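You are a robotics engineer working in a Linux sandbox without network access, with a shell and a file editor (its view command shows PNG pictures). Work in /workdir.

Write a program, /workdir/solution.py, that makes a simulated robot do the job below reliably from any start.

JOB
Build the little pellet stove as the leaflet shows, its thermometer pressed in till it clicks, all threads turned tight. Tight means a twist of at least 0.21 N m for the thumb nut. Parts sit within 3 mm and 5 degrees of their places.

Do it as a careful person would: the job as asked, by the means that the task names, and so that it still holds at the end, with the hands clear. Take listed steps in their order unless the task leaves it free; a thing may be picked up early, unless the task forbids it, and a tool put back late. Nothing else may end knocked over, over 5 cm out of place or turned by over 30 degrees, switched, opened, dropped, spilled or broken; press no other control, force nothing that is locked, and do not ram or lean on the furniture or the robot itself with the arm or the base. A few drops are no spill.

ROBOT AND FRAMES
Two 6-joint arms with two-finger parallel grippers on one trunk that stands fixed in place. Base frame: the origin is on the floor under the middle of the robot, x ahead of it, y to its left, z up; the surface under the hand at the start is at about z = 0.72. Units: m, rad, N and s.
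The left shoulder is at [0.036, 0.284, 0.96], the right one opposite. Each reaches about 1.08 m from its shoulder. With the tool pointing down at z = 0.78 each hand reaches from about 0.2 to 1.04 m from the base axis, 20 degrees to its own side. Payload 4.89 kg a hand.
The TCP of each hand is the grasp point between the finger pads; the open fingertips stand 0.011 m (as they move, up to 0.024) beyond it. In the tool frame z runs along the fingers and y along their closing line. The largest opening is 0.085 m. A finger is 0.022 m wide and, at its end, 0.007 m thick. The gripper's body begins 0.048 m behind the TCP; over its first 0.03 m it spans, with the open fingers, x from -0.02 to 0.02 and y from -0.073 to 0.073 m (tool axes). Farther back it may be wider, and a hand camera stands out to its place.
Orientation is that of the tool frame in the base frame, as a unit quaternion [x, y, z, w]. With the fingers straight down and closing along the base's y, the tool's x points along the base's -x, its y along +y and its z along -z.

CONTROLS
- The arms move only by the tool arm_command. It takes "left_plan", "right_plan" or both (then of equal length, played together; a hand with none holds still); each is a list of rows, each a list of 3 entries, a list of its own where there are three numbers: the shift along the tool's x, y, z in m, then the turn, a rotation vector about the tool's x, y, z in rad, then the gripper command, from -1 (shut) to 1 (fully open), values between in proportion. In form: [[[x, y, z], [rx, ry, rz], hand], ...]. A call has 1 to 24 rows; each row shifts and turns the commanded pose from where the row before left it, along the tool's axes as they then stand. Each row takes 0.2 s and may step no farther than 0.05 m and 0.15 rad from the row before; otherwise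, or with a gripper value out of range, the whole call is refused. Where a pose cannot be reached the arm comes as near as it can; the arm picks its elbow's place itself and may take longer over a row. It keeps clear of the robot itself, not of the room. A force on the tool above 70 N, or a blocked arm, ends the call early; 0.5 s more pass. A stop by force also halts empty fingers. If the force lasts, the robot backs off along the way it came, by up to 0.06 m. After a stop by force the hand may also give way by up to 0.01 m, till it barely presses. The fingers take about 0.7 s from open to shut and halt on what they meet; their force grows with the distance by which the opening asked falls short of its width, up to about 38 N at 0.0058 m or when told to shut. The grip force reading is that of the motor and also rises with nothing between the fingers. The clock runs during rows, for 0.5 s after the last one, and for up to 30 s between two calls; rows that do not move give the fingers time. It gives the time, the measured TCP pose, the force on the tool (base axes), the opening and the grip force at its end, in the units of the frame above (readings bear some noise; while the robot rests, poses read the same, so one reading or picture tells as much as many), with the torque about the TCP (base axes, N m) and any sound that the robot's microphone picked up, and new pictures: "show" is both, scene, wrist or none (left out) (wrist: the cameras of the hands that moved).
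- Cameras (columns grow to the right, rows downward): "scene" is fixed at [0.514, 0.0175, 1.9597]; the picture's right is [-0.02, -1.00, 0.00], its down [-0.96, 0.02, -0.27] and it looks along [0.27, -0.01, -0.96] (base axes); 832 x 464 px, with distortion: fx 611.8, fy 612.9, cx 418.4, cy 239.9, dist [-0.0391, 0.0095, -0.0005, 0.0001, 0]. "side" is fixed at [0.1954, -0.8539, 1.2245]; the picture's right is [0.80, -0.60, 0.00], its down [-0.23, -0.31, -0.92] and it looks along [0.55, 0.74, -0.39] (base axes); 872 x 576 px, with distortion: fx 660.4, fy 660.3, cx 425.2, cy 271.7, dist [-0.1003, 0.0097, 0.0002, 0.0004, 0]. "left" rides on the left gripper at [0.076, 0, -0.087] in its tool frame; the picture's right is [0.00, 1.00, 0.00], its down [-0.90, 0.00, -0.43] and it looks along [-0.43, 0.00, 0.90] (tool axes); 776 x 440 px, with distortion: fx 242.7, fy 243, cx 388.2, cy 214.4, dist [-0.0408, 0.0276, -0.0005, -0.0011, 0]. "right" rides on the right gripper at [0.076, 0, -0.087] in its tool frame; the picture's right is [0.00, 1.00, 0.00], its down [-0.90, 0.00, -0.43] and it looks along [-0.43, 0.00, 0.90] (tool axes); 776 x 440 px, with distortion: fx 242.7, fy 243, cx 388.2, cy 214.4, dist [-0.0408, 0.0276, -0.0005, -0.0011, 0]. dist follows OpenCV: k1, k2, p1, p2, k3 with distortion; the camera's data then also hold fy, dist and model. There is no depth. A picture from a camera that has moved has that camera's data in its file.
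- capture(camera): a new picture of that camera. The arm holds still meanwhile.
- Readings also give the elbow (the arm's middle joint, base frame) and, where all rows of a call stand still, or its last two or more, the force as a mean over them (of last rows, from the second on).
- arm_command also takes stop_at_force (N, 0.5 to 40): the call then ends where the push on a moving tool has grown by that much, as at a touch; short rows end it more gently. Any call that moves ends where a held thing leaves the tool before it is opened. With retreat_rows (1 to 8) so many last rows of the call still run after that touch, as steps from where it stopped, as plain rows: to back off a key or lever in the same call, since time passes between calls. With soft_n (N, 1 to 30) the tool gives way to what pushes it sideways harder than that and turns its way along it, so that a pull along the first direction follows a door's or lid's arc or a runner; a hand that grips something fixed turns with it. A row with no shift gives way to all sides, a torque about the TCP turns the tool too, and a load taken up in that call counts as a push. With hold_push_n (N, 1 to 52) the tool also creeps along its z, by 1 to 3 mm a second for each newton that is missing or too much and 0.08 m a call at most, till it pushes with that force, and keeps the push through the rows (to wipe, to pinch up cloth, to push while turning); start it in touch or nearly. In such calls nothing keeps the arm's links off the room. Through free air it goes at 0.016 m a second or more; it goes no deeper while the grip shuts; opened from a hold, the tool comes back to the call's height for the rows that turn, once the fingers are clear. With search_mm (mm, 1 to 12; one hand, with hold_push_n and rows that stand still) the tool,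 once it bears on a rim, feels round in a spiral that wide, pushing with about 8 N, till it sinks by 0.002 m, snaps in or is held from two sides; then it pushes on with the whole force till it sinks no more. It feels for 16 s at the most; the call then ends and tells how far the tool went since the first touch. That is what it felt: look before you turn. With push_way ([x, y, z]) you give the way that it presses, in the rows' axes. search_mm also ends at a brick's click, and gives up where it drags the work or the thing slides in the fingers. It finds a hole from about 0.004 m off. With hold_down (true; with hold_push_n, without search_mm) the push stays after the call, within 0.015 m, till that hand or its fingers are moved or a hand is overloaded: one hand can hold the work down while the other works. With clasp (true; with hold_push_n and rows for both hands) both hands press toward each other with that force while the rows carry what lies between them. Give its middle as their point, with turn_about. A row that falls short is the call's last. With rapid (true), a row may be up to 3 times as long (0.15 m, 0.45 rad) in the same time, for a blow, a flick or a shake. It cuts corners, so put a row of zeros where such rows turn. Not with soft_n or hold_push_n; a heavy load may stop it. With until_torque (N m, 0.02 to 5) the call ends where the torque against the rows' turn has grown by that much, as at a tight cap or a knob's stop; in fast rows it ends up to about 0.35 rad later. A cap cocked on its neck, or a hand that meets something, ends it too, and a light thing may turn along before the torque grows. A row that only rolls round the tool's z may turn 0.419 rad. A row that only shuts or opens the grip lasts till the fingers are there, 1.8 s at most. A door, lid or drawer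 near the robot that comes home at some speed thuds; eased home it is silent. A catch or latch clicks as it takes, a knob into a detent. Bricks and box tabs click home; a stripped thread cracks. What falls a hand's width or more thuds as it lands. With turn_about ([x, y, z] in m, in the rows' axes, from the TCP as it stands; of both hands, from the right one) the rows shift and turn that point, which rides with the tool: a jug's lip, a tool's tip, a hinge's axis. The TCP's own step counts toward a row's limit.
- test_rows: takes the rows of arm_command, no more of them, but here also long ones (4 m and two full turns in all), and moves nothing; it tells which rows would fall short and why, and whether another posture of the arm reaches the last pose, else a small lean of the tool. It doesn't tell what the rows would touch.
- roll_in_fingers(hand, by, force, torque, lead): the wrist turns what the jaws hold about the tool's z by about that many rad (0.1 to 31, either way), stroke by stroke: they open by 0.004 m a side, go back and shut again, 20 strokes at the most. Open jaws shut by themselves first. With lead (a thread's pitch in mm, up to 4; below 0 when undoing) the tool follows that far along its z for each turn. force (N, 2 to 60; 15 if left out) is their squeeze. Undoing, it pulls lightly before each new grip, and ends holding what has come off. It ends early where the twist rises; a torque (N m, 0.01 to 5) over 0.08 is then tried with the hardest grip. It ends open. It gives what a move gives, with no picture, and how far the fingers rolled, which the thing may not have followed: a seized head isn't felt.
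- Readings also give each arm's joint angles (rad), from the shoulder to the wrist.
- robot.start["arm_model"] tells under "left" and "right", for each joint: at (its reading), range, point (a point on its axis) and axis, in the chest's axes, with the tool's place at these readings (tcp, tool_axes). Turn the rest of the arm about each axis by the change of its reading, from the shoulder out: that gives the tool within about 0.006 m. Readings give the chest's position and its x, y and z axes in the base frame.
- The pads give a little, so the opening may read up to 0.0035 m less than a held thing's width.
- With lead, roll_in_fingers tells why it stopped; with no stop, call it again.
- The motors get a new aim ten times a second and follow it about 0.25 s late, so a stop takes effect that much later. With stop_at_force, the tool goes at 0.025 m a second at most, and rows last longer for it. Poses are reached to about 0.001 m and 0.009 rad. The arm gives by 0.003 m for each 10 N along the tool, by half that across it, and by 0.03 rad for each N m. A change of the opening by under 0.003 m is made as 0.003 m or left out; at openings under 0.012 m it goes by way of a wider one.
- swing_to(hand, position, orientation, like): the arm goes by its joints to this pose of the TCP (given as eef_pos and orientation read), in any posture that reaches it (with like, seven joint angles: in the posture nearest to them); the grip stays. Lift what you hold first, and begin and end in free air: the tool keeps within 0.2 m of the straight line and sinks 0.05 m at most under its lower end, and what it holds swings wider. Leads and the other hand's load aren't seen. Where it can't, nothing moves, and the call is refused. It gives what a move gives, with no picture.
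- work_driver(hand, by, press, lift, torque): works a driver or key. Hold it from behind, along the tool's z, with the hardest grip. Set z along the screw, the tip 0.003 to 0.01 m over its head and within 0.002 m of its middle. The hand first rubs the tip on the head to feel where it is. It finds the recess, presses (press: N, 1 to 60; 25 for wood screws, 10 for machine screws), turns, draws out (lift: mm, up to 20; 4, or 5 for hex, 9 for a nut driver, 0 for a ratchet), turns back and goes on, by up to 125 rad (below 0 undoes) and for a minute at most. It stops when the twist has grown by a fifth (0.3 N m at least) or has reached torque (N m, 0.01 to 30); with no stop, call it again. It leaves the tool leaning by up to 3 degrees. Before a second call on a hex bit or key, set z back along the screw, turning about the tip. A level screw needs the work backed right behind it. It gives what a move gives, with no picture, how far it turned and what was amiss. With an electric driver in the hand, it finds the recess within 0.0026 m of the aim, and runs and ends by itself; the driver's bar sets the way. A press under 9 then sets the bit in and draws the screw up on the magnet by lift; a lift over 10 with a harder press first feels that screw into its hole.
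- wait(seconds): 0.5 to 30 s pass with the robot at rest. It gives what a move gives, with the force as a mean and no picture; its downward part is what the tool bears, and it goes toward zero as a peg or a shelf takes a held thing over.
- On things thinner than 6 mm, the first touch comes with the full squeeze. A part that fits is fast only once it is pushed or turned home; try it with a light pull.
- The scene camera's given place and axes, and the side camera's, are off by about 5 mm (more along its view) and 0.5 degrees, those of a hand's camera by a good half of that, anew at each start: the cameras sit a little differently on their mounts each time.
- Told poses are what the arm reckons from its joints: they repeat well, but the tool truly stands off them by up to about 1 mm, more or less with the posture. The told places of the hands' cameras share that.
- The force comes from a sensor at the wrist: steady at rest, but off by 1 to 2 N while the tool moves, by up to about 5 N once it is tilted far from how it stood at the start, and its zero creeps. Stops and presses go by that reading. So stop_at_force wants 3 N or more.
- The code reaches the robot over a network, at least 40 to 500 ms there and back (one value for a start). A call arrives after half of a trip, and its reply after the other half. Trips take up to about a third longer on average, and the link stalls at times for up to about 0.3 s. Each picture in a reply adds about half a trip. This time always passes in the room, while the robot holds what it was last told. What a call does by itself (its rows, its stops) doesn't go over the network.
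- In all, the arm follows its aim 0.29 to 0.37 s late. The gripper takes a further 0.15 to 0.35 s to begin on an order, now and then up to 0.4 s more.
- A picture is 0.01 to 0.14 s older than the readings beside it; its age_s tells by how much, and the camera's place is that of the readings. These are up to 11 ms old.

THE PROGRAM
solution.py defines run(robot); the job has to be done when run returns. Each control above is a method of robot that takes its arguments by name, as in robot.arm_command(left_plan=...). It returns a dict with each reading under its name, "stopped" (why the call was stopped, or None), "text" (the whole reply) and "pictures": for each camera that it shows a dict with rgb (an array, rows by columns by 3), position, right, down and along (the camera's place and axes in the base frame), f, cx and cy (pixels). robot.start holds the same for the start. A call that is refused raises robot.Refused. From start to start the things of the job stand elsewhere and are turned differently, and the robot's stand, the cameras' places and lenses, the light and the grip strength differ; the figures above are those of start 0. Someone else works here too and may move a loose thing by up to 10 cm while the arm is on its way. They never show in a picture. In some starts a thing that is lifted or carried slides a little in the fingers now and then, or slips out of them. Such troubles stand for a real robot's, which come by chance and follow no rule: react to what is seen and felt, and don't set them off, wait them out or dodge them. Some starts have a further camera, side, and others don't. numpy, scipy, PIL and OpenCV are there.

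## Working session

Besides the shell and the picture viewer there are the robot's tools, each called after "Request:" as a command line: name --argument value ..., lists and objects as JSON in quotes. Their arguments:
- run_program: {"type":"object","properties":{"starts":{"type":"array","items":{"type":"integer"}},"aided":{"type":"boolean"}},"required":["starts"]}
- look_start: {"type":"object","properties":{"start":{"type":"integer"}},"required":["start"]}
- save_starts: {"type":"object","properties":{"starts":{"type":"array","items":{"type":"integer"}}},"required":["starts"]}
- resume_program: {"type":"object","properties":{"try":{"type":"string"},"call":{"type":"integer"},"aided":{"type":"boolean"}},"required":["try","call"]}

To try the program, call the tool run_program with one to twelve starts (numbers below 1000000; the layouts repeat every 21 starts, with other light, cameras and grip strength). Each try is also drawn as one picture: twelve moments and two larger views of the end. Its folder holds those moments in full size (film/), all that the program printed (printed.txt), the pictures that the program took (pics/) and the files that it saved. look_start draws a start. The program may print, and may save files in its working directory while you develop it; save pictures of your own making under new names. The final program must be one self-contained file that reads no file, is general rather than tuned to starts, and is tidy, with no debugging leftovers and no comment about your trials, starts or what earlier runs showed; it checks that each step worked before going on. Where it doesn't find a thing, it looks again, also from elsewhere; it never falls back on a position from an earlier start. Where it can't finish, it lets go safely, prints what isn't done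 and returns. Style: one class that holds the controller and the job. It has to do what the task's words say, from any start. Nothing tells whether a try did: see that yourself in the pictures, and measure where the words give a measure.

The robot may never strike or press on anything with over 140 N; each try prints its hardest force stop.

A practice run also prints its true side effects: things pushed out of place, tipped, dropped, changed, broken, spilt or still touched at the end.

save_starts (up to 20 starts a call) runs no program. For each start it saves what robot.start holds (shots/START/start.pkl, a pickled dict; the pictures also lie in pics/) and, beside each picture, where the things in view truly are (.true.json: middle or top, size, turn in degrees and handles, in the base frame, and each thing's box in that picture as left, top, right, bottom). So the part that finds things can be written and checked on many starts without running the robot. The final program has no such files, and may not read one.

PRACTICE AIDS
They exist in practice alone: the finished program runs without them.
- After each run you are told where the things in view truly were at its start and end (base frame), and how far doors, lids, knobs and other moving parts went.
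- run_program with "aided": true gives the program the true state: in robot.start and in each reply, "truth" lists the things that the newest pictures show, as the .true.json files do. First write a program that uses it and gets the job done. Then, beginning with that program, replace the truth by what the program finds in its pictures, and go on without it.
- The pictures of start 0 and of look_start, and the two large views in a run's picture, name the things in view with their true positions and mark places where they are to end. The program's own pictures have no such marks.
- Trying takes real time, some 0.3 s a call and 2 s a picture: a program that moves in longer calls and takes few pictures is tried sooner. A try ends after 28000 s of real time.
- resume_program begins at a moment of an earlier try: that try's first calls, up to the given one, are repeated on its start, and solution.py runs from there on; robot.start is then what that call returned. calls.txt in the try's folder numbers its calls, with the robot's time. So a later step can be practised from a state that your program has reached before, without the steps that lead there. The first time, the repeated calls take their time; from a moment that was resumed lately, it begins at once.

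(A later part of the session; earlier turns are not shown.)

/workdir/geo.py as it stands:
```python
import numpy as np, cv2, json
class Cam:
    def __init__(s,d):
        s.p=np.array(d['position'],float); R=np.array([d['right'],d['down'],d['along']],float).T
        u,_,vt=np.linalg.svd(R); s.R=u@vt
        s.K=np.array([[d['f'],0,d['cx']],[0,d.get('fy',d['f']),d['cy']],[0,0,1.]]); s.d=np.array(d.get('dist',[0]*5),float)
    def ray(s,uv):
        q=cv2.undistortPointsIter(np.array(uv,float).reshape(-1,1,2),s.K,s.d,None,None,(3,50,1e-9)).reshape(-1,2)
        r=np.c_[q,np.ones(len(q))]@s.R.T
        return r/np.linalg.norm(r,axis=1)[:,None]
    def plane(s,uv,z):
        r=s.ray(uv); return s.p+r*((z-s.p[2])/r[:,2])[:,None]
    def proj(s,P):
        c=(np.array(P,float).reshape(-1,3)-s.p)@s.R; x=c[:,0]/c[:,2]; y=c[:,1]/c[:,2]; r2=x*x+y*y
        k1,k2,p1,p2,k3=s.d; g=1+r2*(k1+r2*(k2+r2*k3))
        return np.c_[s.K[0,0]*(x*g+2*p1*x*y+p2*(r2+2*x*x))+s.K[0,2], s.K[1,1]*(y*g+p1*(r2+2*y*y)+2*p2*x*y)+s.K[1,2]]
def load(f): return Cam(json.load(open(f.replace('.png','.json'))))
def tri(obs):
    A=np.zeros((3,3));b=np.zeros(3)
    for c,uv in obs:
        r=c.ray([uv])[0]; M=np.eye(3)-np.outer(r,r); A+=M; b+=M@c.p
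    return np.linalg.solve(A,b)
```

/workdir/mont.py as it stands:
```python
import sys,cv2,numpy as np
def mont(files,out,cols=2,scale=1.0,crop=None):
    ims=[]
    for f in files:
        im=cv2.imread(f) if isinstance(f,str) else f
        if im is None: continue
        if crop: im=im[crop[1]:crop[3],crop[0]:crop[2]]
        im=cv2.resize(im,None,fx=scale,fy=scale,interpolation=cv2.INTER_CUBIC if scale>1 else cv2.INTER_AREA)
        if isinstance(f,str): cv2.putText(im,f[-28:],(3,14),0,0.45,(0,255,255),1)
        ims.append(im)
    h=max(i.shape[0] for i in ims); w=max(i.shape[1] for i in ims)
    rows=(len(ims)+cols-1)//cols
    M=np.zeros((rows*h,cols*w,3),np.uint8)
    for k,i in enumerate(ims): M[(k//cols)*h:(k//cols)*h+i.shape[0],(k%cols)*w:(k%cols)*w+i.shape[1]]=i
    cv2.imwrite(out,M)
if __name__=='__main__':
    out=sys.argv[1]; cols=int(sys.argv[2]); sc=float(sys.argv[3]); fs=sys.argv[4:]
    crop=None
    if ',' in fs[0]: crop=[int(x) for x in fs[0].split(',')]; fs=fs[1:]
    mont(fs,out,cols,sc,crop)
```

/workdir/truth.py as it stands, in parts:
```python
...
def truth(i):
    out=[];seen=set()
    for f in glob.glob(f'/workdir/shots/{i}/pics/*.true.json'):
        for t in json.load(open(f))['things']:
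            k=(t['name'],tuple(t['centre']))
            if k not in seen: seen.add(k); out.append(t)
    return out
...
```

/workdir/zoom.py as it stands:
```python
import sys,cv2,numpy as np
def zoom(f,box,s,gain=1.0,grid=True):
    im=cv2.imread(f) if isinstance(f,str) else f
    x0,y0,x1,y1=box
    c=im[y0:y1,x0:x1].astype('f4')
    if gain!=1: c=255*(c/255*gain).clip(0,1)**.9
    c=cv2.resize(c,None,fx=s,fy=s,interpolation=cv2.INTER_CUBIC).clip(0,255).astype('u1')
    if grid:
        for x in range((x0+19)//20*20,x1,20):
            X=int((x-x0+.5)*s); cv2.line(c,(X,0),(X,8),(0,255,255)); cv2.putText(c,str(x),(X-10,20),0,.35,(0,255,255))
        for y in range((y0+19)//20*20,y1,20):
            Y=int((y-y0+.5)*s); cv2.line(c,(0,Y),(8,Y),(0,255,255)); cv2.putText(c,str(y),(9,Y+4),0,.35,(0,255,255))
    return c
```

```bash
cd /workdir && cat src/c_vision.py dev.py base0.py
```

```text
# ---------------------------------------------------------------- pictures

def camera_pose(view):
    """Where the camera stood: its told place with the correction found for its mount."""
    return view.told @ view.mount.fix


def project(view, points):
    """The pixels of points that are given in the camera's frame."""
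    x, y = (points[:, :2] / np.maximum(points[:, 2:], 1e-3)).T
    k1, k2, p1, p2, k3 = view.dist
    r2 = np.minimum(x * x + y * y, view.widest)
    gain = 1 + r2 * (k1 + r2 * (k2 + r2 * k3))
    return np.c_[x * gain + 2 * p1 * x * y + p2 * (r2 + 2 * x * x),
                 y * gain + 2 * p2 * x * y + p1 * (r2 + 2 * y * y)] * view.focal + view.centre


def make_view(picture, mount, hands):
    """A picture with its camera's data, and the hands (model, pose) that may hide things in it."""
    u, _, vt = np.linalg.svd(np.array([picture['right'], picture['down'], picture['along']], float).T)
    told = frame(picture['position'])
    told[:3, :3] = u @ vt
    image = cv2.GaussianBlur(np.asarray(picture['rgb'], np.float32), (0, 0), 0.7)
    focal = np.array([picture['f'], picture.get('fy', picture['f'])])
    centre = np.array([picture['cx'], picture['cy']])
    return Record(image=image + 12, told=told, mount=mount, hands=hands, focal=focal, centre=centre,
                  dist=np.array(picture.get('dist', np.zeros(5)), float), widest=1.2 * np.sum((centre / focal) ** 2))


def sample(image, pixels):
    """The picture's values at these pixels, an array of any shape by two."""
    listed = pixels.reshape(len(pixels), -1, 2).astype(np.float32)
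    values = cv2.remap(image, listed, None, cv2.INTER_LINEAR, borderMode=cv2.BORDER_REPLICATE)
    return values.reshape(*pixels.shape[:-1], -1)


def in_sight(view, points, others=(), border=4):
    """Which points (base frame) lie in the picture, hidden neither by a hand nor by the other things."""
    camera = camera_pose(view)
    local = carry(inverse(camera), points)
    pixels = project(view, local)
    rows, columns = view.image.shape[:2]
    seen = (local[:, 2] > 0.03) & np.all((pixels > border) & (pixels < (columns - border, rows - border)), 1)
    for shape, pose in (*view.hands, *others):
        if seen.any():
            eye = carry(inverse(pose), camera[:3, 3])
            rays = carry(inverse(pose), points[seen]) - eye
            seen[seen] = trace(shape, eye, unit(rays))[0] > size(rays) - 0.002
    return seen


def visible_edges(view, shape, pose, others=()):
    """The model's edge points that show in the view, each with the contrast expected across it (0: unknown)."""
    eye = carry(inverse(pose), camera_pose(view)[:3, 3])
    points, tangents = outline_points(shape, eye)
    keep = in_sight(view, carry(pose, points), others)
    points, tangents = points[keep], tangents[keep]
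    reach = size(points - eye)
    across = np.cross(unit(points - eye), tangents)
    slant = size(across)
    across = unit(across)
    (d0, n0, p0), (d1, n1, p1) = (trace(shape, eye, unit(points + across * side - eye)) for side in (-2e-4, 2e-4))
    nearer = np.minimum(d0, d1)
    step = abs(d0.clip(0, 9) - d1.clip(0, 9)) > 0.004
    keep = (nearer - reach < 0.003) & (reach - nearer < 0.0045) & (slant > 0.25) & (step | (p0 != p1) | (np.sum(n0 * n1, 1) < 0.9))
    tones = [np.where(np.isfinite(d), TONES[p] + 0.5 * (n @ pose[2, :3] - 1), 0.0)
             for d, n, p in ((d0, n0, p0), (d1, n1, p1))]
    contrast = np.nan_to_num(tones[1] - tones[0])
    return Record(view=view, points=points[keep], tangents=tangents[keep], across=across[keep],
                  sign=(np.sign(contrast) * (abs(contrast) > 0.3))[keep], rim=np.isinf(d0 + d1)[keep])


def edge_pixels(edges, pose, camera=None):
    """Where the edge points fall in their view, and the unit normals of the edges there."""
    local = inverse(camera_pose(edges.view) if camera is None else camera) @ pose
    pixels, ahead, aside = (project(edges.view, carry(local, edges.points + 1e-4 * way))
                            for way in (0, edges.tangents, edges.across))
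    normals = unit(ahead - pixels)[:, ::-1] * (1, -1)
    return pixels, normals * np.sign(np.sum(normals * (aside - pixels), 1))[:, None]


def edge_profiles(edges, pixels, normals, reach):
    """How strongly the picture shows the expected edge at each half pixel along each normal."""
    steps = np.arange(-reach - 1, reach + 1.1, 0.5)
    lines = pixels[:, None] + steps[:, None] * normals[:, None]
    along = normals[:, None, ::-1] * (1, -1)
    values = sum(sample(edges.view.image, lines + k * along) for k in (-1.5, 0, 1.5)) / 3
    level = cv2.blur(values, (21, 1), borderType=cv2.BORDER_REFLECT)
    slope = (values[:, 2:] - values[:, :-2]) / level[:, 1:-1]
    grey = slope.mean(2)
    colour = (size(slope - grey[..., None]) - 0.012).clip(0)
    grey = np.where(edges.sign[:, None] == 0, abs(grey), (grey * edges.sign[:, None]).clip(0))
    return steps[1:-1], np.hypot(grey, colour)


def match_edges(edges, pose, reach):
    """For each edge point the pixel of the best edge near it, that edge's normal and how clear it is (0 to 1)."""
    pixels, normals = edge_pixels(edges, pose)
    steps, strength = edge_profiles(edges, pixels, normals, reach)
    before, middle, after = strength[:, :-2], strength[:, 1:-1], strength[:, 2:]
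    clear = np.where((middle >= before) & (middle > after), middle ** 2 / (middle ** 2 + FAINT ** 2), 0)
    best = np.argmax(clear * middle ** 0.25 * np.exp(-0.7 * (steps[1:-1] / reach) ** 2), 1)
    before, middle, after, clear = (v[np.arange(len(best)), best] for v in (before, middle, after, clear))
    offset = steps[1:-1][best] + (0.25 * (before - after) / np.minimum(before - 2 * middle + after, -1e-9)).clip(-1, 1)
    return pixels + normals * offset[:, None], normals, clear


def edge_support(all_edges, poses):
    """For each of these nearby poses, the share of the edge points that fall on edges of the pictures."""
    total, count = np.zeros(len(poses)), 1e-9
    for edges in all_edges:
        pixels, normals = edge_pixels(edges, poses[0])
        local = inverse(camera_pose(edges.view)) @ poses
        moved = np.einsum('pij,nj->pni', local[:, :3, :3], edges.points) + local[:, None, :3, 3]
        offsets = np.sum((project(edges.view, moved.reshape(-1, 3)).reshape(len(poses), -1, 2) - pixels) * normals, 2)
        steps, strength = edge_profiles(edges, pixels, normals, int(min(60, abs(offsets).max() + 1)))
        clear = strength ** 2 / (strength ** 2 + (2 * FAINT) ** 2)
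        index = np.rint((offsets - steps[0]) * 2).astype(int).clip(0, len(steps) - 1)
        total += clear[np.arange(len(pixels)), index].sum(1)
        count += len(pixels)
    return total / count


def fit(views, shape, pose, slack, others=(), reaches=(4, 3, 2, 1.5), calibrate=False, centre=(0, 0, 0)):
    """Moves the model till its edges lie on those of the pictures.

    slack is how far it may shift and turn (about centre) along its own axes. With calibrate the mounts of the
    cameras are corrected too. Gives the pose and the share of the edge points that were found.
    """
    mounts = list({id(v.mount): v.mount for v in views}.values()) if calibrate else []
    spread = np.concatenate([slack] + [m.slack for m in mounts])
    free = np.flatnonzero(spread)
    start, state, share = pose @ frame(centre), np.zeros(len(spread)), 0.0
    for k, mount in enumerate(mounts, 1):
        state[6 * k:6 * k + 6] = *mount.fix[:3, 3], *turn_of(mount.fix)

    def apply(values):
        for k, mount in enumerate(mounts, 1):
            mount.fix = frame(*values[6 * k:6 * k + 6].reshape(2, 3))
        return start @ frame(values[:3], values[3:6]) @ frame(np.negative(centre))

    def misses(values):
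        moved = apply(values)
        return np.concatenate([np.sum((project(e.view, carry(inverse(camera_pose(e.view)) @ moved, e.points))
                                       - found) * normals, 1) for e, (found, normals, _) in zip(all_edges, matches)])

    for reach in reaches:
        all_edges = [e for e in (visible_edges(v, shape, pose, others) for v in views) if len(e.points) > 5]
        if not all_edges:
            return pose, 0.0
        matches = [match_edges(e, pose, reach) for e in all_edges]
        clear = np.concatenate([m[2] for m in matches])
        miss = misses(state)
        slopes = np.array([(misses(state + 1e-5 * np.eye(len(state))[k]) - miss) / 1e-5 for k in free]).T
        step = np.zeros(len(free))
        for _ in range(6):
            left = miss + slopes @ step
            weights = clear / (1 + (left / (0.35 * reach)) ** 2) ** 2
            step = -np.linalg.solve((slopes.T * weights) @ slopes + np.diag(spread[free] ** -2.0),
                                    (slopes.T * weights) @ miss + state[free] / spread[free] ** 2)
        state[free] += step
        pose = apply(state)
        share = float(np.mean(clear * (abs(miss + slopes @ step) < 1.0)))
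    return pose, share


import glob,json,os,sys,pickle,time
exec(''.join(open(f).read() for f in sorted(glob.glob('/workdir/src/[a-c]*.py'))))
from mont import mont
from zoom import zoom
np.set_printoptions(precision=4,suppress=True,linewidth=160)
MOUNT=frame((.076,0,-.0865)); MOUNT[:3,:3]=np.array([[0,1,0],[-.9029,0,-.4299],[-.4299,0,.9029]]).T
def newmount(k=1): return Record(fix=np.eye(4),slack=np.array([.003]*3+[.005]*3)*k)
def loadview(f,mount,hand=None):
    d=json.load(open(f[:-4]+'.json')); d['rgb']=cv2.imread(f)[...,::-1]
    v=make_view(d,mount,[]); v.file=f; v.tool=v.told@inverse(MOUNT)
    if hand is not None: v.hands=[(hand,v.tool)]
    return v
def draw(v,items,s=3,gain=1.0,pad=15,box=None,maxw=780):
    im=cv2.imread(v.file) if hasattr(v,'file') else (v.image-12).clip(0,255).astype('u1')[...,::-1]
    E=[(visible_edges(v,sh,p),p) for sh,p in items]; E=[(e,edge_pixels(e,p)[0]) for e,p in E if len(e.points)]
    if box is None:
        if not E: return im[:50,:50]
        A=np.vstack([p for e,p in E]); box=[*np.maximum(A.min(0)-pad,0).astype(int),*np.minimum(A.max(0)+pad,im.shape[1::-1]).astype(int)]
    s=min(s,maxw/(box[2]-box[0]),maxw*.75/(box[3]-box[1]))
    c=np.ascontiguousarray(zoom(im,box,s,gain,False))
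    for e,P in E:
        for p,sg in zip(P,e.sign):
            q=(p-box[:2]+.5)*s-.5; cv2.circle(c,tuple((q*8).astype(int)),6,(0,255,0) if sg else (0,255,255),-1,cv2.LINE_AA,3)
    return c
def fitdims(build,P,names,groups,mounts,iters=(4,3,3,2,2,1.5,1.5),prior=3.):
    """groups: list of dict(views,pose,slack); P in mm"""
    P=dict(P); P0=dict(P)
    for reach in iters:
        sh=build(P); J=[];r=[];w=[]
        dsh=[]
        for n in names:
            for eps in(1e-3,-1e-3):
                s2=build({**P,n:P[n]+eps})
                if len(s2.points)==len(sh.points): break
            dsh.append((s2,eps))
        N=len(names)+6*len(groups)+6*len(mounts)
        for gi,g in enumerate(groups):
            for v in g['views']:
                e=visible_edges(v,sh,g['pose'],g.get('others',()))
                if len(e.points)<5: continue
                eye=carry(inverse(g['pose']),camera_pose(v)[:3,3]); allp=outline_points(sh,eye)[0]
                from scipy.spatial import cKDTree
                idx=cKDTree(allp).query(e.points)[1]
                f,nm,cl=match_edges(e,g['pose'],reach)
                def m(pts,pose,cam): return np.sum((project(v,carry(inverse(cam)@pose,pts))-f)*nm,1)
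                cam=camera_pose(v); m0=m(e.points,g['pose'],cam); j=np.zeros((len(m0),N))
                for k,(s2,eps) in enumerate(dsh):
                    p2=outline_points(s2,eye)[0]
                    if len(p2)==len(allp): j[:,k]=(m(p2[idx],g['pose'],cam)-m0)/eps
                for k in range(6):
                    d=np.eye(6)[k]*1e-5; D=frame(d[:3],d[3:])
                    j[:,len(names)+6*gi+k]=(m(e.points,g['pose']@D,cam)-m0)/1e-5
                    for mi,mo in enumerate(mounts):
                        if mo is v.mount: j[:,len(names)+6*len(groups)+6*mi+k]=(m(e.points,g['pose'],cam@D)-m0)/1e-5
                J.append(j);r.append(m0);w.append(cl)
        J=np.vstack(J);r=np.concatenate(r);cl=np.concatenate(w)
        sp=np.concatenate([[prior]*len(names)]+[np.array(g['slack'])+1e-9 for g in groups]+[m.slack for m in mounts])
        x0=np.concatenate([[P[n]-P0[n] for n in names],np.zeros(6*len(groups))]+[np.r_[m.fix[:3,3],turn_of(m.fix)] for m in mounts])
        st=np.zeros(N)
        for _ in range(6):
            l=r+J@st; w=cl/(1+(l/(.35*reach))**2)**2; H=(J.T*w)@J+np.diag(sp**-2.); st=-np.linalg.solve(H,(J.T*w)@r+x0/sp**2)
        for k,n in enumerate(names): P[n]+=st[k]
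        for gi,g in enumerate(groups): g['pose']=g['pose']@frame(*st[len(names)+6*gi:][:6].reshape(2,3))
        for mi,mo in enumerate(mounts): mo.fix=mo.fix@frame(*st[len(names)+6*len(groups)+6*mi:][:6].reshape(2,3))
    l=r+J@st; sd=np.sqrt(np.diag(np.linalg.inv(H)))
    print('n',len(r),'share',np.mean(cl*(abs(l)<1)).round(3),'mad',np.median(abs(l[cl>.5])).round(3))
    print(', '.join(f'{n}={P[n]:.2f}'+('?' if sd[k]>.4 else '') for k,n in enumerate(names)))
    for g in groups: print('pose',g['pose'][:3,3],np.degrees(turn_of(g['pose'])).round(2))
    for m in mounts: print('mount',(m.fix[:3,3]*1e3).round(2),np.degrees(turn_of(m.fix)).round(2))
    return P
import numpy as np, cv2, json, time, os, pickle
from scipy.spatial.transform import Rotation as Rot
def rv(v): return Rot.from_rotvec(v).as_matrix()
def rz(a): return rv([0,0,a])
DOWN=np.diag([-1.,1,-1])
def orient(yaw,tilt=0,az=0):
    "tool down, yawed, then leaned so that z points toward azimuth az"
    return rv(np.array([np.sin(az),-np.cos(az),0])*tilt)@rz(yaw)@DOWN
class Bot:
    def __init__(s,robot):
        s.r=robot; s.last=robot.start; s.grip={'left':1.,'right':1.}
    def pose(s,h): return np.array(s.last[h+'_eef_pos']),Rot.from_quat(s.last[h+'_orientation']).as_matrix()
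    def rows(s,p0,R0,p,R,g,step=.045,turn=.14):
        w=Rot.from_matrix(R0.T@R).as_rotvec()
        n=max(1,int(np.ceil(max(np.linalg.norm(p-p0)/step,np.linalg.norm(w)/turn))))
        return [[list(map(float,(R0@rv(w*i/n)).T@(p-p0)/n)),list(map(float,w/n)),g] for i in range(n)]
    def move(s,h,p,R=None,step=.045,**kw):
        p0,R0=s.pose(h); R=R0 if R is None else R; p=np.array(p,float)
        rows=s.rows(p0,R0,p,R,s.grip[h],step)
        for i in range(0,len(rows),24):
            s.last=s.r.arm_command(**{h+'_plan':rows[i:i+24]},**kw)
            if s.last['stopped']: print('stopped',s.last['stopped']); break
        q,Q=s.pose(h)
        print(h,'to',p.round(4),'err mm',((q-p)*1e3).round(1),'deg',np.degrees(Rot.from_matrix(Q@R.T).as_rotvec()).round(2),'F',s.last[h+'_contact_force'],'t',s.last['time'])
        return s.last
    def hand(s,h,g):
        s.grip[h]=g; s.last=s.r.arm_command(**{h+'_plan':[[[0,0,0],[0,0,0],g]]}); return s.last
    def campose(s,h,c,R): s.move(h,np.array(c)-R@[.076,0,-.087],R)
    def shot(s,cam,name=None):
        r=s.r.capture(camera=cam); return r['pictures'][cam]
def ik(h,p,R):
    sg=1 if h=='left' else -1
    W=np.array(p)-.2421*R[:,2]-[.06,.42*sg,.96]; r=np.hypot(W[0],W[1])
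    if r<.16: return None
    psi=np.arctan2(W[1],W[0])+sg*np.arcsin(.134/r)
    u=np.array([np.cos(psi),np.sin(psi),0]); n=np.array([-u[1],u[0],0])
    a=np.cross(R[:,2],n); a/=np.linalg.norm(a)
    V=W-.1*a; x,z=V@u,V[2]; d=np.hypot(x,z)
    c=(d*d-.425**2-.392**2)/(2*.425*.392)
    if c>1: return None
    q4=np.arccos(c); q2=np.arctan2(x,z)-np.arctan2(.392*np.sin(q4),.425+.392*np.cos(q4))
    q5=q2+q4-np.arctan2(a@u,a[2])+np.pi/2
    q6=np.pi/2+sg*np.arcsin(R[:,2]@n)
    q7=sg*np.arctan2(R[:,1]@-a, -R[:,0]@a)
    return np.array([-sg*psi,q2,0,q4,q5,q6,q7])
def view(b,h,t,dist,yaw=0,tilt=0,az=0,off=12):
    R=orient(np.radians(yaw),np.radians(tilt),np.radians(az))
    d=R@[-np.sin(np.radians(off)),0,np.cos(np.radians(off))]
    p=np.array(t)-d*dist-R@[.076,0,-.087]
    q=ik(h,p,R)
    if q is None: print('unreachable',t,yaw,tilt,az); return
    p0,R0=b.pose(h); z=max(p[2],p0[2],.9)
    if p0[2]<z-.01: b.move(h,[p0[0],p0[1],z])
    if abs(Rot.from_matrix(R0.T@R).magnitude())>1.5:
        b.move(h,[p[0],p[1],z],orient(0))
    b.move(h,[p[0],p[1],z],R)
    if p[2]<z-.001: b.move(h,p,R)
    b.last=b.r.wait(seconds=.5); print('  q',q.round(2),b.last[h+'_joint angles'])
    return b.shot(h)
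```

```bash
cd /workdir && cat tmp/m_base.py tmp/m_hood.py tmp/m_small.py tmp/m_plates.py; cat truth.py
```

```text
import sys; sys.path.insert(0,'/workdir')
from dev import *
def base(P):
    p=Record(**{k:v*MM for k,v in P.items()})
    S=[box((p.x0,p.x1),both(p.w),(p.zb,p.zf),IRON)]
    S+=fence((p.bx0,p.bx1),both(p.by),(p.zf,p.zw),p.wall,IRON)
    S+=[box((p.sx,p.sx2),both(p.sy2),(p.zf,p.zs),IRON),box((p.bx1+p.wall,p.sx),both(p.sy),(p.zf,p.zf+.0002),BLACK)]
    S+=fence((p.gx0,p.gx1),both(p.gy),(p.zf,p.zg),p.gw,IRON)
    for s in(-1,1):
        o=lambda a,b:sorted((s*a,s*b))
        S+=[box((p.bx1+p.wall,p.sx),o(p.sy,p.sy2),(p.zf,p.zs),IRON),box(both(p.ew),o(p.w,p.ey),(p.zb,p.ez),IRON),
            tube(p.pr,(p.ez,p.pz),IRON,at=(0,s*p.py)),tube(p.pr,(p.pz,p.pz+.0002),STEEL,at=(0,s*p.py)),tube(p.tr,(p.pz,p.tz),STEEL,at=(0,s*p.py)),
            box((p.k0,p.k1),o(p.ky0,p.ky2),(p.zf,p.kz),IRON),box((p.k2,p.k3),o(p.ky0,p.ky2),(p.zf,p.kz),IRON),box((p.k1,p.k2),o(p.ky1,p.ky2),(p.zf,p.kz),IRON)]
    return model(S)
P=dict(x0=-149,x1=143,w=114,zb=24,zf=30,bx0=-129,bx1=53,by=101.5,zw=44,wall=4,sx=61.5,sx2=65,sy=91.5,sy2=95,zs=44,gx0=71,gx1=130,gy=66.5,zg=38,gw=3,ew=15,ey=151,ez=30,pr=8,pz=79,py=139.5,tr=4,tz=98,k0=-147,k1=-144,k2=-140,k3=-137,ky0=84,ky1=111,ky2=114,kz=55)
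if __name__=='__main__':
    m=newmount(); H=hand_model(.085)
    V=[loadview(f'/workdir/runs/005_start17/pics/{k:03d}_left.png',m,H) for k in (6,12,18,25,33,40,47,53)]
    t=time.time(); pose,sh=fit(V,base(P),flat(.735,.0795,0),[.01,.01,0,0,0,.1],calibrate=True,reaches=(6,5,4,3)); print(pose[:3,3],yaw_of(pose),sh,time.time()-t)
    g=[dict(views=V,pose=pose,slack=[.01,.01,0,0,0,.1])]
    P=fitdims(base,P,[k for k in P if k!='zf'],g,[m],iters=(5,4,4,3,3,2,2,1.5,1.5))
    pickle.dump((P,g[0]['pose'],m),open('/workdir/tmp/base.pkl','wb'))
    mont([draw(V[k],[(base(P),g[0]['pose'])],gain=1.6,maxw=1000) for k in(1,2,3,7)],'/workdir/tmp/a.png',2)
import sys; sys.path.insert(0,'/workdir')
from dev import *
def hood(P):
    p=Record(**{k:v*MM for k,v in P.items()})
    S=[prism([(-p.w,0),(p.w,0),(p.w,p.zs),(p.tw,p.zt),(-p.tw,p.zt),(-p.w,p.zs)],0,p.x0,p.x1,RED)]
    S+=[box((p.h0,p.h1),both(p.hw),(p.hz0,p.hz1),WOOD),tube(p.hr,(p.zt,p.zt+.0002),BLACK,at=(p.hx,0)),tube(p.cr,(p.zt,p.cz),STEEL,p.cb,(p.cx,0)),tube(p.br,(p.zt,p.bz),STEEL,p.bb,(p.bx,p.by))]
    for s in(-1,1):
        S+=[box(both(p.ew),sorted((s*p.w,s*p.ey)),(p.ez0,p.ez1),RED),tube(p.er,(p.ez1,p.ez1+.0002),STEEL,at=(0,s*p.py))]
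    return model(S)
P=dict(w=112,zs=60,tw=71,zt=100,x0=-134,x1=141,h0=-25,h1=48,hw=8,hz0=118,hz1=131,hr=21,hx=102,cr=25,cb=21,cz=113,cx=-92,br=7,bb=3.5,bz=106,bx=-29,by=-45,ew=12,ey=153,ez0=48,ez1=52,er=5,py=141)
if __name__=='__main__':
    m=pickle.load(open('/workdir/tmp/base.pkl','rb'))[2]; H=hand_model(.085)
    V=[loadview(f'/workdir/runs/005_start17/pics/{k:03d}_left.png',m,H) for k in (59,63,68,73,47,53,6,18,25)]
    pose,sh=fit(V,hood(P),flat(.938,.4475,np.radians(163)),[.01,.01,0,0,0,.1],reaches=(6,5,4,3)); print(pose[:3,3],yaw_of(pose),sh)
    g=[dict(views=V,pose=pose,slack=[.01,.01,0,0,0,.1])]
    P=fitdims(hood,P,list(P),g,[],iters=(6,6,5,4,4,3,3,2,2,1.5,1.5))
    pickle.dump((P,g[0]['pose'],m),open('/workdir/tmp/hood.pkl','wb'))
    mont([draw(V[k],[(hood(P),g[0]['pose'])],gain=1.2,maxw=780) for k in(0,2,3,4)],'/workdir/tmp/a.png',2)
import sys; sys.path.insert(0,'/workdir'); sys.path.insert(0,'/workdir/tmp')
from dev import *
from m_base import base
import m_hood
PB,poseB,mL=pickle.load(open('/workdir/tmp/base.pkl','rb')); H=hand_model(.085)
R5='/workdir/runs/005_start17/pics/%03d_%s.png'; R7='/workdir/runs/007_start17/pics/%03d_%s.png'
def L(R,k,h='left',w=.085): return loadview(R%(k,h),mL if h=='left' else mR,hand_model(w))
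mR=newmount()
V=[L(R5,k,'right') for k in(148,154,159,163,176,182,0)]
print(fit(V,base(PB),poseB,[0]*6,calibrate=True,reaches=(5,4,3,2,1.5))[1],mR.fix[:3,3],np.degrees(turn_of(mR.fix)))
def N(P): return Record(**{k:v*MM for k,v in P.items()})
def therm(P): p=N(P); return model([tube(p.sr,(0,p.z0),STEEL),tube(p.r,(p.z0,.0365),STEEL),tube(p.dr,(.0365,.0367),WHITE)],.002)
def lid(P): p=N(P); return model([tube(p.pr,(0,p.z0),STEEL),tube(p.r,(p.z0,p.z1),STEEL),tube(p.kr,(p.z1,p.z2),WOOD)],.002)
def hopper(P): p=N(P); return model([tube(p.pr,(0,p.z0),STEEL,p.pb),tube(p.r,(p.z0,p.z1),STEEL,p.pb),tube(p.r,(p.z1,p.z2),GREEN,p.b)],.002)
def chim(P): p=N(P); return model([tube(p.r,(0,p.z),STEEL,p.b)],.002)
def cowl(P): p=N(P); return model([tube(p.pr,(0,p.z0),IRON),tube(p.fr,(p.z0,p.z1),IRON),tube(p.r,(p.z2,p.z3),IRON)],.002)
def nut(P): p=N(P); return model([tube(p.r,(0,p.z),BRASS,p.b)],.002)
def block(P): p=N(P); return model([box(both(p.w),both(p.w),(0,p.z0),WOOD),tube(p.r,(p.z0,p.z),WOOD,p.b)],.002)
out=[]
for f,P,xy,tab,held,w,dz in (
 (therm,dict(sr=2.5,z0=24,r=17,dr=16),(.529,.511),[(R5,78),(R5,84),(R7,5),(R7,7)],(16,21,26),.034,.048),
 (lid,dict(pr=24,z0=7,r=28,z1=10,kr=9.3,z2=28),(.542,.394),[(R5,90),(R5,96),(R7,39),(R7,41)],(50,54,59),.0186,.039),
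 (hopper,dict(pr=21,pb=18,z0=12,r=28,z1=16,z2=57,b=25),(.405,.225),[(R5,114),(R7,105),(R7,107)],(115,120,124),.056,.055),
 (chim,dict(r=23,z=100,b=20),(.433,.326),[(R5,125),(R7,136),(R7,138)],(147,151,156),.045,.1),
 (cowl,dict(pr=19,z0=12,fr=23,z1=14.5,r=27,z2=25,z3=30),(.633,.619),[(R5,142),(R5,68),(R7,167),(R7,169)],(178,182),.054,None),
 (nut,dict(r=14,z=15,b=4),(.557,.211),[(R5,102),(R5,108),(R7,72)],None,0,0),
 (block,dict(w=20,z0=4,r=8,z=32,b=3),(.607,.25),[(R5,12),(R5,108),(R7,72),(R5,25)],None,0,0)):
    G=[dict(views=[L(*a) for a in tab],pose=flat(*xy),slack=[.005,.005,0,0,0,0])]
    if held:
        v=L(R7,held[0],'left',w); pose=v.tool@inverse(L(R7,tab[-1][1]).tool)@flat(*xy)
        vs=[v]+[L(R7,k,'right') for k in held[1:]]
        for u in vs[1:]: u.hands.append(v.hands[0])
        pose,_=fit(vs,f(P),pose,[.005,.005,.005,.05,.05,0],reaches=(6,5,4,3))
        G.append(dict(views=vs,pose=pose,slack=[.005,.005,.005,.05,.05,0]))
    print(f.__name__); P=fitdims(f,P,list(P),G,[],iters=(4,3,3,2,2,1.5,1.5))
    out+=[draw(G[0]['views'][-1],[(f(P),G[0]['pose'])],s=5,maxw=400,pad=8)]+([draw(G[1]['views'][1],[(f(P),G[1]['pose'])],s=5,maxw=400,pad=8,gain=1.4)] if held else [])
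mont(out,'/workdir/tmp/a.png',4)
pickle.dump((mL,mR),open('/workdir/tmp/m17.pkl','wb'))
PH,poseH,_=pickle.load(open('/workdir/tmp/hood.pkl','rb')); PH.update(cr=27.5,cb=23.7,cz=114,bz=106,br=8)
fitdims(m_hood.hood,PH,['cr','cb','cz','cx','bz','br','bb','bx','by'],[dict(views=[L(R5,k) for k in(59,63,68,73)],pose=poseH,slack=[0]*6)],[],iters=(2,2,1.5,1.5))
import sys; sys.path.insert(0,'/workdir'); sys.path.insert(0,'/workdir/tmp')
from dev import *
mL,mR=pickle.load(open('/workdir/tmp/m17.pkl','rb'))
R5='/workdir/runs/005_start17/pics/%03d_%s.png'
def L(k,h='right',w=.085): return loadview(R5%(k,h),mL if h=='left' else mR,hand_model(w))
def N(P): return Record(**{k:v*MM for k,v in P.items()})
V=[L(k) for k in(148,154,159,163)]+[L(6,'left'),L(47,'left')]
from geo import load,tri
def T(obs): return tri([(load(R5%(k,'right')),np.array(uv)/1.1+(150,0)) for k,uv in obs])
F=flat(.8935,-.209,np.radians(-6),.7255)
for n,o in dict(h1=[(148,(226,200)),(154,(761-528,202))],h2=[(148,(302,204)),(154,(822-528,203))],h3=[(148,(226,222)),(154,(761-528,231))],top=[(148,(153,225)),(154,(706-528,236))],top2=[(148,(368,246)),(154,(868-528,240))],g1=[(148,(144,120)),(154,(671-528,138))],g2=[(148,(392,147)),(154,(916-528,155))]).items(): print(n,carry(inverse(F),T(o))*1e3)
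def front(P): p=N(P); return model([prism([(-.108,0),(.108,0),(.108,p.zs),(p.tw,.1),(-p.tw,.1),(-.108,p.zs)],0,-.0015,.0015,SHEET),box((p.hx,-.0015),both(p.hw),(p.h0,p.h1),WOOD)])
def guard(P): return model([box(both(.0015),both(.09),(0,.052),SHEET)])
def rack(P): p=N(P); return model([box(both(.045),both(.07),(0,p.z0),WOOD)]+[box(sorted((s*a,s*b)),both(.07),(p.z0,.024),WOOD) for s in(-1,1) for a,b in((p.a,p.b),(p.c,p.d))])
def grate(P): p=N(P); return model([box(both(.028-p.w),both(.065-p.w),(0,p.f),IRON)]+fence(both(.028-p.w),both(.065-p.w),(0,.036),p.w,IRON))
PF=dict(zs=55,tw=68,hx=-17.5,hw=25,h0=72,h1=88); PR=dict(z0=6,a=15,b=23,c=27,d=35); PG=dict(w=2.5,f=3)
gF=dict(views=V,pose=F@frame(turn=(0,-.0,0)),slack=[.005,.005,.002,0,.08,.05])
gG=dict(views=V,pose=flat(.834,-.203,np.radians(-6),.726),slack=[.005,.005,.001,0,.08,.05])
gG['pose'],s=fit(V,guard({}),gG['pose'],gG['slack'],reaches=(6,5,4,3,2,1.5)); print('guard',gG['pose'][:3,3],np.degrees(turn_of(gG['pose'])),s)
gR=dict(views=V,pose=flat(.867,-.206,np.radians(-6)),slack=[.002,.002,0,0,0,.02])
gF['others']=[(guard({}),gG['pose']),(rack(PR),gR['pose'])]
gF['pose'],s=fit(V,front(PF),gF['pose'],gF['slack'],gF['others'],reaches=(8,6,5,4,3,2,1.5))
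PF=fitdims(front,PF,list(PF),[gF],[],iters=(6,5,4,3,2,1.5))
gR['others']=[(guard({}),gG['pose']),(front(PF),gF['pose'])]
print('in rack',carry(inverse(gR['pose']),[gG['pose'][:3,3],gF['pose'][:3,3]])*1e3)
PR.update(a=23,b=31,c=35,d=43)
PR=fitdims(rack,PR,list(PR),[gR],[],iters=(6,5,4,3,2,1.5))
gA=dict(views=[L(k) for k in(170,176,182)],pose=flat(.635,-.46,np.radians(71)),slack=[.005,.005,0,0,0,.05])
PG=fitdims(grate,PG,list(PG),[gA],[])
I=[(guard({}),gG['pose']),(front(PF),gF['pose']),(rack(PR),gR['pose'])]
mont([draw(V[k],I[:2] if k else I,s=3,gain=1.2,pad=8) for k in(0,1,2)]+[draw(gA['views'][0],[(grate(PG),gA['pose'])],gain=1.4,pad=8)],'/workdir/tmp/a.png',2)
import json,glob
def truth(i):
    out=[];seen=set()
    for f in glob.glob(f'/workdir/shots/{i}/pics/*.true.json'):
        for t in json.load(open(f))['things']:
            k=(t['name'],tuple(t['centre']))
            if k not in seen: seen.add(k); out.append(t)
    return out
import numpy as np
STAND={12:None,15:(.807,.3),17:(.607,.25)}
def stand(i):
    i%=21
    for t in truth(i):
        if t['name']=='thermometer block': return (*t['centre'][:2],np.radians(t['yaw']+90))
    for j in(i+21,i+42,i+63):
        for t in truth(j):
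            if t['name']=='thermometer block': return (*t['centre'][:2],np.radians(t['yaw']+90))
    return (*STAND[i],0.)
```

View /workdir/start0/pics/000_scene.png

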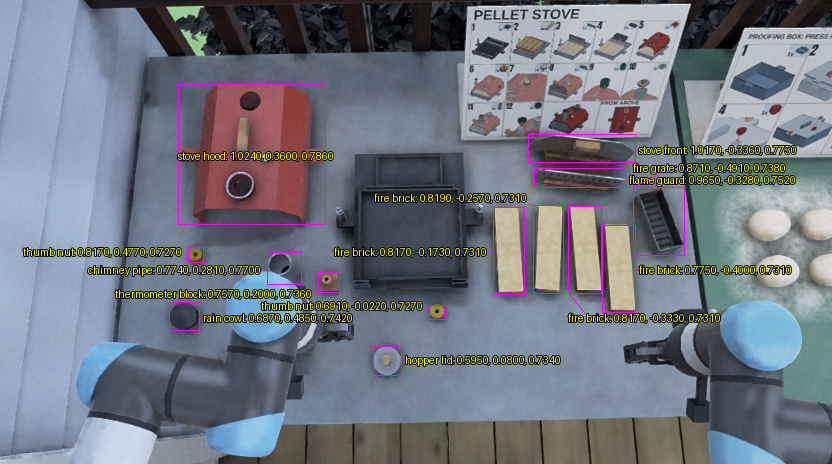

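View /workdir/start0/pics/000_side.png

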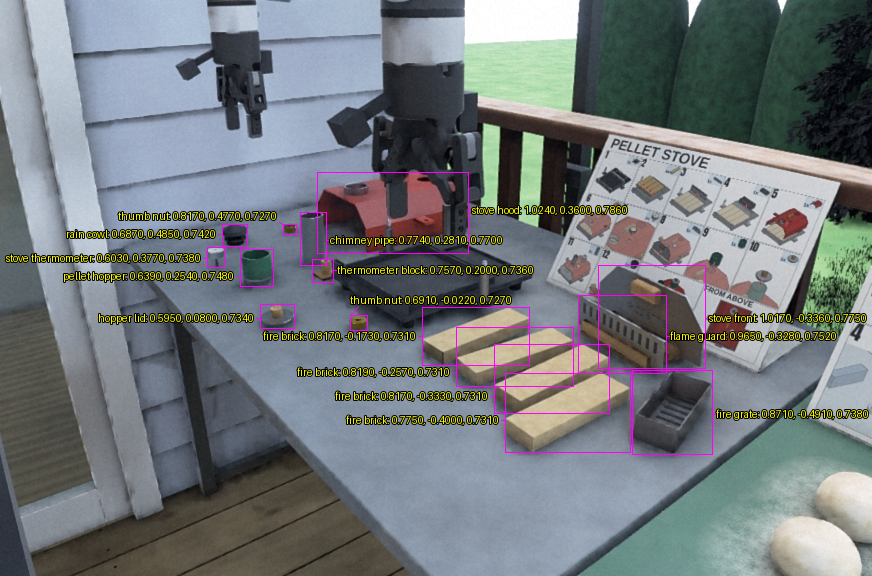

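```bash
cd /workdir && cat solution.py | head -80; cat tmp/reach.py tmp/room.py; python3 -c "
from truth import *
for t in truth(0): print(t)
"; ls shots/0 shots/0/pics
```

```text
import numpy as np, cv2, json, time, os, pickle
from scipy.spatial.transform import Rotation as Rot
def rv(v): return Rot.from_rotvec(v).as_matrix()
def rz(a): return rv([0,0,a])
DOWN=np.diag([-1.,1,-1])
def orient(yaw,tilt=0,az=0):
    "tool down, yawed, then leaned so that z points toward azimuth az"
    return rv(np.array([np.sin(az),-np.cos(az),0])*tilt)@rz(yaw)@DOWN
class Bot:
    def __init__(s,robot):
        s.r=robot; s.last=robot.start; s.grip={'left':1.,'right':1.}
    def pose(s,h): return np.array(s.last[h+'_eef_pos']),Rot.from_quat(s.last[h+'_orientation']).as_matrix()
    def rows(s,p0,R0,p,R,g,step=.045,turn=.14):
        w=Rot.from_matrix(R0.T@R).as_rotvec()
        n=max(1,int(np.ceil(max(np.linalg.norm(p-p0)/step,np.linalg.norm(w)/turn))))
        return [[list(map(float,(R0@rv(w*i/n)).T@(p-p0)/n)),list(map(float,w/n)),g] for i in range(n)]
    def move(s,h,p,R=None,step=.045,**kw):
        p0,R0=s.pose(h); R=R0 if R is None else R; p=np.array(p,float)
        rows=s.rows(p0,R0,p,R,s.grip[h],step)
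        for i in range(0,len(rows),24):
            s.last=s.r.arm_command(**{h+'_plan':rows[i:i+24]},**kw)
            if s.last['stopped']: print('stopped',s.last['stopped']); break
        q,Q=s.pose(h)
        print(h,'to',p.round(4),'err mm',((q-p)*1e3).round(1),'deg',np.degrees(Rot.from_matrix(Q@R.T).as_rotvec()).round(2),'F',s.last[h+'_contact_force'],'t',s.last['time'])
        return s.last
    def hand(s,h,g):
        s.grip[h]=g; s.last=s.r.arm_command(**{h+'_plan':[[[0,0,0],[0,0,0],g]]}); return s.last
    def campose(s,h,c,R): s.move(h,np.array(c)-R@[.076,0,-.087],R)
    def shot(s,cam,name=None):
        r=s.r.capture(camera=cam); return r['pictures'][cam]
def ik(h,p,R):
    sg=1 if h=='left' else -1
    W=np.array(p)-.2421*R[:,2]-[.06,.42*sg,.96]; r=np.hypot(W[0],W[1])
    if r<.16: return None
    psi=np.arctan2(W[1],W[0])+sg*np.arcsin(.134/r)
    u=np.array([np.cos(psi),np.sin(psi),0]); n=np.array([-u[1],u[0],0])
    a=np.cross(R[:,2],n); a/=np.linalg.norm(a)
    V=W-.1*a; x,z=V@u,V[2]; d=np.hypot(x,z)
    c=(d*d-.425**2-.392**2)/(2*.425*.392)
    if c>1: return None
    q4=np.arccos(c); q2=np.arctan2(x,z)-np.arctan2(.392*np.sin(q4),.425+.392*np.cos(q4))
    q5=q2+q4-np.arctan2(a@u,a[2])+np.pi/2
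    q6=np.pi/2+sg*np.arcsin(R[:,2]@n)
    q7=sg*np.arctan2(R[:,1]@-a, -R[:,0]@a)
    return np.array([-sg*psi,q2,0,q4,q5,q6,q7])
def view(b,h,t,dist,yaw=0,tilt=0,az=0,off=12):
    R=orient(np.radians(yaw),np.radians(tilt),np.radians(az))
    d=R@[-np.sin(np.radians(off)),0,np.cos(np.radians(off))]
    p=np.array(t)-d*dist-R@[.076,0,-.087]
    q=ik(h,p,R)
    if q is None: print('unreachable',t,yaw,tilt,az); return
    p0,R0=b.pose(h); z=max(p[2],p0[2],.9)
    if p0[2]<z-.01: b.move(h,[p0[0],p0[1],z])
    if abs(Rot.from_matrix(R0.T@R).magnitude())>1.5:
        b.move(h,[p[0],p[1],z],orient(0))
    b.move(h,[p[0],p[1],z],R)
    if p[2]<z-.001: b.move(h,p,R)
    b.last=b.r.wait(seconds=.5); print('  q',q.round(2),b.last[h+'_joint angles'])
    return b.shot(h)
def run(robot):
    b=Bot(robot)
    def mv(h,p,R=None,**k): b.move(h,p,R,**k)
    def show(h,o,c):
        sg=1 if o=='right' else -1
        for tilt,dz in ((80,0),(60,0)):
            R=orient(sg*np.radians(60),np.radians(tilt),sg*np.radians(60)); d=R@[-np.sin(.15),0,np.cos(.15)]
            p=np.array(c)-d*.16-R@[.076,0,-.087]
            mv(o,p-R[:,2]*.06,R); mv(o,p,R); b.last=robot.wait(seconds=.5); b.shot(o)
        mv(o,p-R[:,2]*.1,R)
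    mv('right',[.5,-.3,1.05])
    for n,x,y,z,w in(('therm',.529,.511,.768,.034),('lid',.542,.394,.759,.018),('nut',.557,.211,.747,.028),('hopper',.405,.225,.775,.056),('chimney',.433,.326,.82,.046),('cowl',.633,.619,.765,.054)):
        R=orient(0) if n!='cowl' else orient(np.pi/2,np.radians(28),np.pi/2)
        if n=='cowl': y-=.008
        g=np.array([x,y,z]); mv('left',[x,y-.1*(n=='cowl'),.95],R); mv('left',g-R[:,2]*.06,R); b.shot('left'); mv('left',g,R); b.shot('left'); b.hand('left',-1)
        print(n,'width',b.last['left_gripper_width'],b.last['left_grasp_force'])
        mv('left',g+[0,0,.03]); b.shot('left'); mv('left',[x,min(y,.5),1.0]); mv('left',[.62,.1,1.0],orient(np.radians(-30))if n!='cowl' else orient(np.pi/2-.6,np.radians(28),np.pi/2-.6)); b.last=robot.wait(seconds=1); print(n,'F',b.last['left_contact_force']); b.shot('left')
        show('left','right',[.62,.1,.96])
        mv('left',[x,min(y,.5),1.0],R); mv('left',g+[0,0,.03],R); mv('left',g+[0,0,.0005],R,step=.01); b.hand('left',1); mv('left',g-R[:,2]*.08); mv('left',[x,min(y,.5),.95])
import sys; sys.path.insert(0,'/workdir')
from base0 import *
from truth import truth
def ok(h,p,R):
    q=ik(h,p,R); return q is not None and q[3]>.15
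for i in range(21):
    T={t['name']:t for t in truth(i)}
    g=T['flame guard']; a=np.radians(g['yaw']); u=np.array([np.cos(a),np.sin(a),0]); n=np.array([-u[1],u[0],0]); c=np.array(g['centre']); c[2]=.77
    res=[]
    for h,offs,sides in (('right',[0],[0]),('right',[0],range(-45,46,5)),('right',[-.07,0,.07],range(-45,46,5)),('left',[-.07,0,.07],range(-45,46,5))):
      best=None
      for t in range(0,50):
        for o in offs:
          for s in sides:
            R=rv(-u*0)@rv(np.cross(n,[0,0,1])*np.radians(t))@rv(n*np.radians(s))@orient(a)
            if best is None and ok(h,c+u*o,R): best=(t,o,s)
      res.append(best)
    def tilt(name,z,h):
        p=np.array(T[name]['centre']); p[2]=z; az=np.arctan2(p[1]-(.42 if h=='left' else -.42),p[0]-.06)+(.13 if h=='left' else -.13)
        for t in range(0,80):
            if ok(h,p,orient(az,np.radians(t),az)): return t
    print(i,'guard',res,'front',tilt('stove front',.81,'right'),'hood',tilt('stove hood',.845,'left'),'grate',tilt('fire grate',.75,'right'),[ (k[:5],tilt(k,.76,'left')) for k in('chimney pipe','pellet hopper','rain cowl','stove thermometer') if tilt(k,.76,'left')!=0], T.get('thermometer block',{}).get('centre'))
import sys; sys.path.insert(0,'/workdir')
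from dev import *
from truth import *

acc=[]
gx,gy=np.meshgrid(np.arange(.85,-.6,-.003),np.arange(.75,-1.15,-.003),indexing='ij')
for i in set(range(21))-{12}:
    v=loadview(f'/workdir/shots/{i}/pics/000_scene.png',newmount()); S=flat(*stand(i))
    P=carry(inverse(v.told)@S,np.c_[gx.ravel(),gy.ravel(),0*gx.ravel()]); px=project(v,P).reshape(*gx.shape,2)
    im=cv2.remap(v.image-12,px.astype('f4'),None,1,borderValue=(np.nan,)*3); acc.append(im)
M=np.nan_to_num(np.nanmedian(acc,0))[...,::-1].astype('u1'); M=np.ascontiguousarray(cv2.resize(M,None,fx=2,fy=2))
for x in np.arange(-.5,.81,.1): r=int((.85-x)/.0015); cv2.line(M,(0,r),(12,r),(0,255,255)); cv2.putText(M,'%.1f'%x,(14,r+4),0,.4,(0,255,255))
for y in np.arange(-1.1,.71,.1): r=int((.75-y)/.0015); cv2.line(M,(r,0),(r,12),(0,255,255)); cv2.putText(M,'%.1f'%y,(r-10,24),0,.4,(0,255,255))
cv2.imwrite('/workdir/tmp/a.png',M)
{'name': 'fire brick', 'centre': [0.817, -0.173, 0.731], 'size': [0.05, 0.18, 0.022], 'yaw': -90.0, 'tilt': 0, 'foot_top_z': [0.72, 0.742], 'box': [422, 307, 529, 365]}
{'name': 'fire brick', 'centre': [0.819, -0.257, 0.731], 'size': [0.05, 0.18, 0.022], 'yaw': -96.0, 'tilt': 0, 'foot_top_z': [0.72, 0.742], 'box': [456, 327, 573, 386]}
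{'name': 'fire brick', 'centre': [0.817, -0.333, 0.731], 'size': [0.05, 0.18, 0.022], 'yaw': -90.0, 'tilt': 0, 'foot_top_z': [0.72, 0.742], 'box': [494, 344, 609, 413]}
{'name': 'fire brick', 'centre': [0.775, -0.4, 0.731], 'size': [0.05, 0.18, 0.022], 'yaw': -91.0, 'tilt': 0, 'foot_top_z': [0.72, 0.742], 'box': [505, 373, 630, 452]}
{'name': 'flame guard', 'centre': [0.965, -0.328, 0.752], 'size': [0.18, 0.003, 0.052], 'yaw': -98.0, 'tilt': 3, 'foot_top_z': [0.726, 0.778], 'box': [578, 295, 666, 373]}
{'name': 'stove front', 'centre': [1.017, -0.336, 0.775], 'size': [0.216, 0.019, 0.1], 'yaw': -98.0, 'tilt': 4, 'foot_top_z': [0.725, 0.826], 'box': [598, 265, 705, 368]}
{'name': 'fire grate', 'centre': [0.871, -0.491, 0.738], 'size': [0.13, 0.056, 0.036], 'yaw': 14.0, 'tilt': 0, 'foot_top_z': [0.72, 0.756], 'box': [632, 370, 712, 454]}
{'name': 'stove hood', 'centre': [1.024, 0.36, 0.786], 'size': [0.306, 0.275, 0.132], 'yaw': -91.0, 'tilt': 0, 'foot_top_z': [0.72, 0.852], 'box': [317, 172, 468, 253]}
{'name': 'chimney pipe', 'centre': [0.774, 0.281, 0.77], 'size': [0.046, 0.046, 0.1], 'yaw': -75.0, 'tilt': 0, 'foot_top_z': [0.72, 0.82], 'box': [300, 212, 326, 265]}
{'name': 'rain cowl', 'centre': [0.687, 0.485, 0.742], 'size': [0.054, 0.054, 0.045], 'yaw': -160.0, 'tilt': 0, 'foot_top_z': [0.72, 0.765], 'box': [222, 224, 247, 246]}
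{'name': 'pellet hopper', 'centre': [0.639, 0.254, 0.748], 'size': [0.056, 0.056, 0.057], 'yaw': -155.0, 'tilt': 0, 'foot_top_z': [0.72, 0.777], 'box': [240, 249, 273, 286]}
{'name': 'hopper lid', 'centre': [0.595, 0.08, 0.734], 'size': [0.056, 0.056, 0.028], 'yaw': -39.0, 'tilt': 0, 'foot_top_z': [0.72, 0.748], 'box': [260, 304, 294, 328]}
{'name': 'thumb nut', 'centre': [0.691, -0.022, 0.727], 'size': [0.028, 0.028, 0.015], 'yaw': 91.0, 'tilt': 0, 'foot_top_z': [0.72, 0.735], 'box': [350, 315, 367, 330]}
{'name': 'thumb nut', 'centre': [0.817, 0.477, 0.727], 'size': [0.028, 0.028, 0.015], 'yaw': -96.0, 'tilt': 0, 'foot_top_z': [0.72, 0.735], 'box': [283, 224, 296, 234]}
{'name': 'stove thermometer', 'centre': [0.603, 0.377, 0.738], 'size': [0.034, 0.034, 0.037], 'yaw': 145.0, 'tilt': 0, 'foot_top_z': [0.72, 0.757], 'box': [207, 247, 224, 267]}
{'name': 'thermometer block', 'centre': [0.757, 0.2, 0.736], 'size': [0.04, 0.04, 0.032], 'yaw': -90.0, 'tilt': 0, 'foot_top_z': [0.72, 0.752], 'box': [312, 259, 333, 282]}
shots/0:
pics
start.pkl

shots/0/pics:
000_left.json
000_left.png
000_left.true.json
000_right.json
000_right.png
000_right.true.json
000_scene.json
000_scene.png
000_scene.true.json
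000_side.json
000_side.png
000_side.true.json
```

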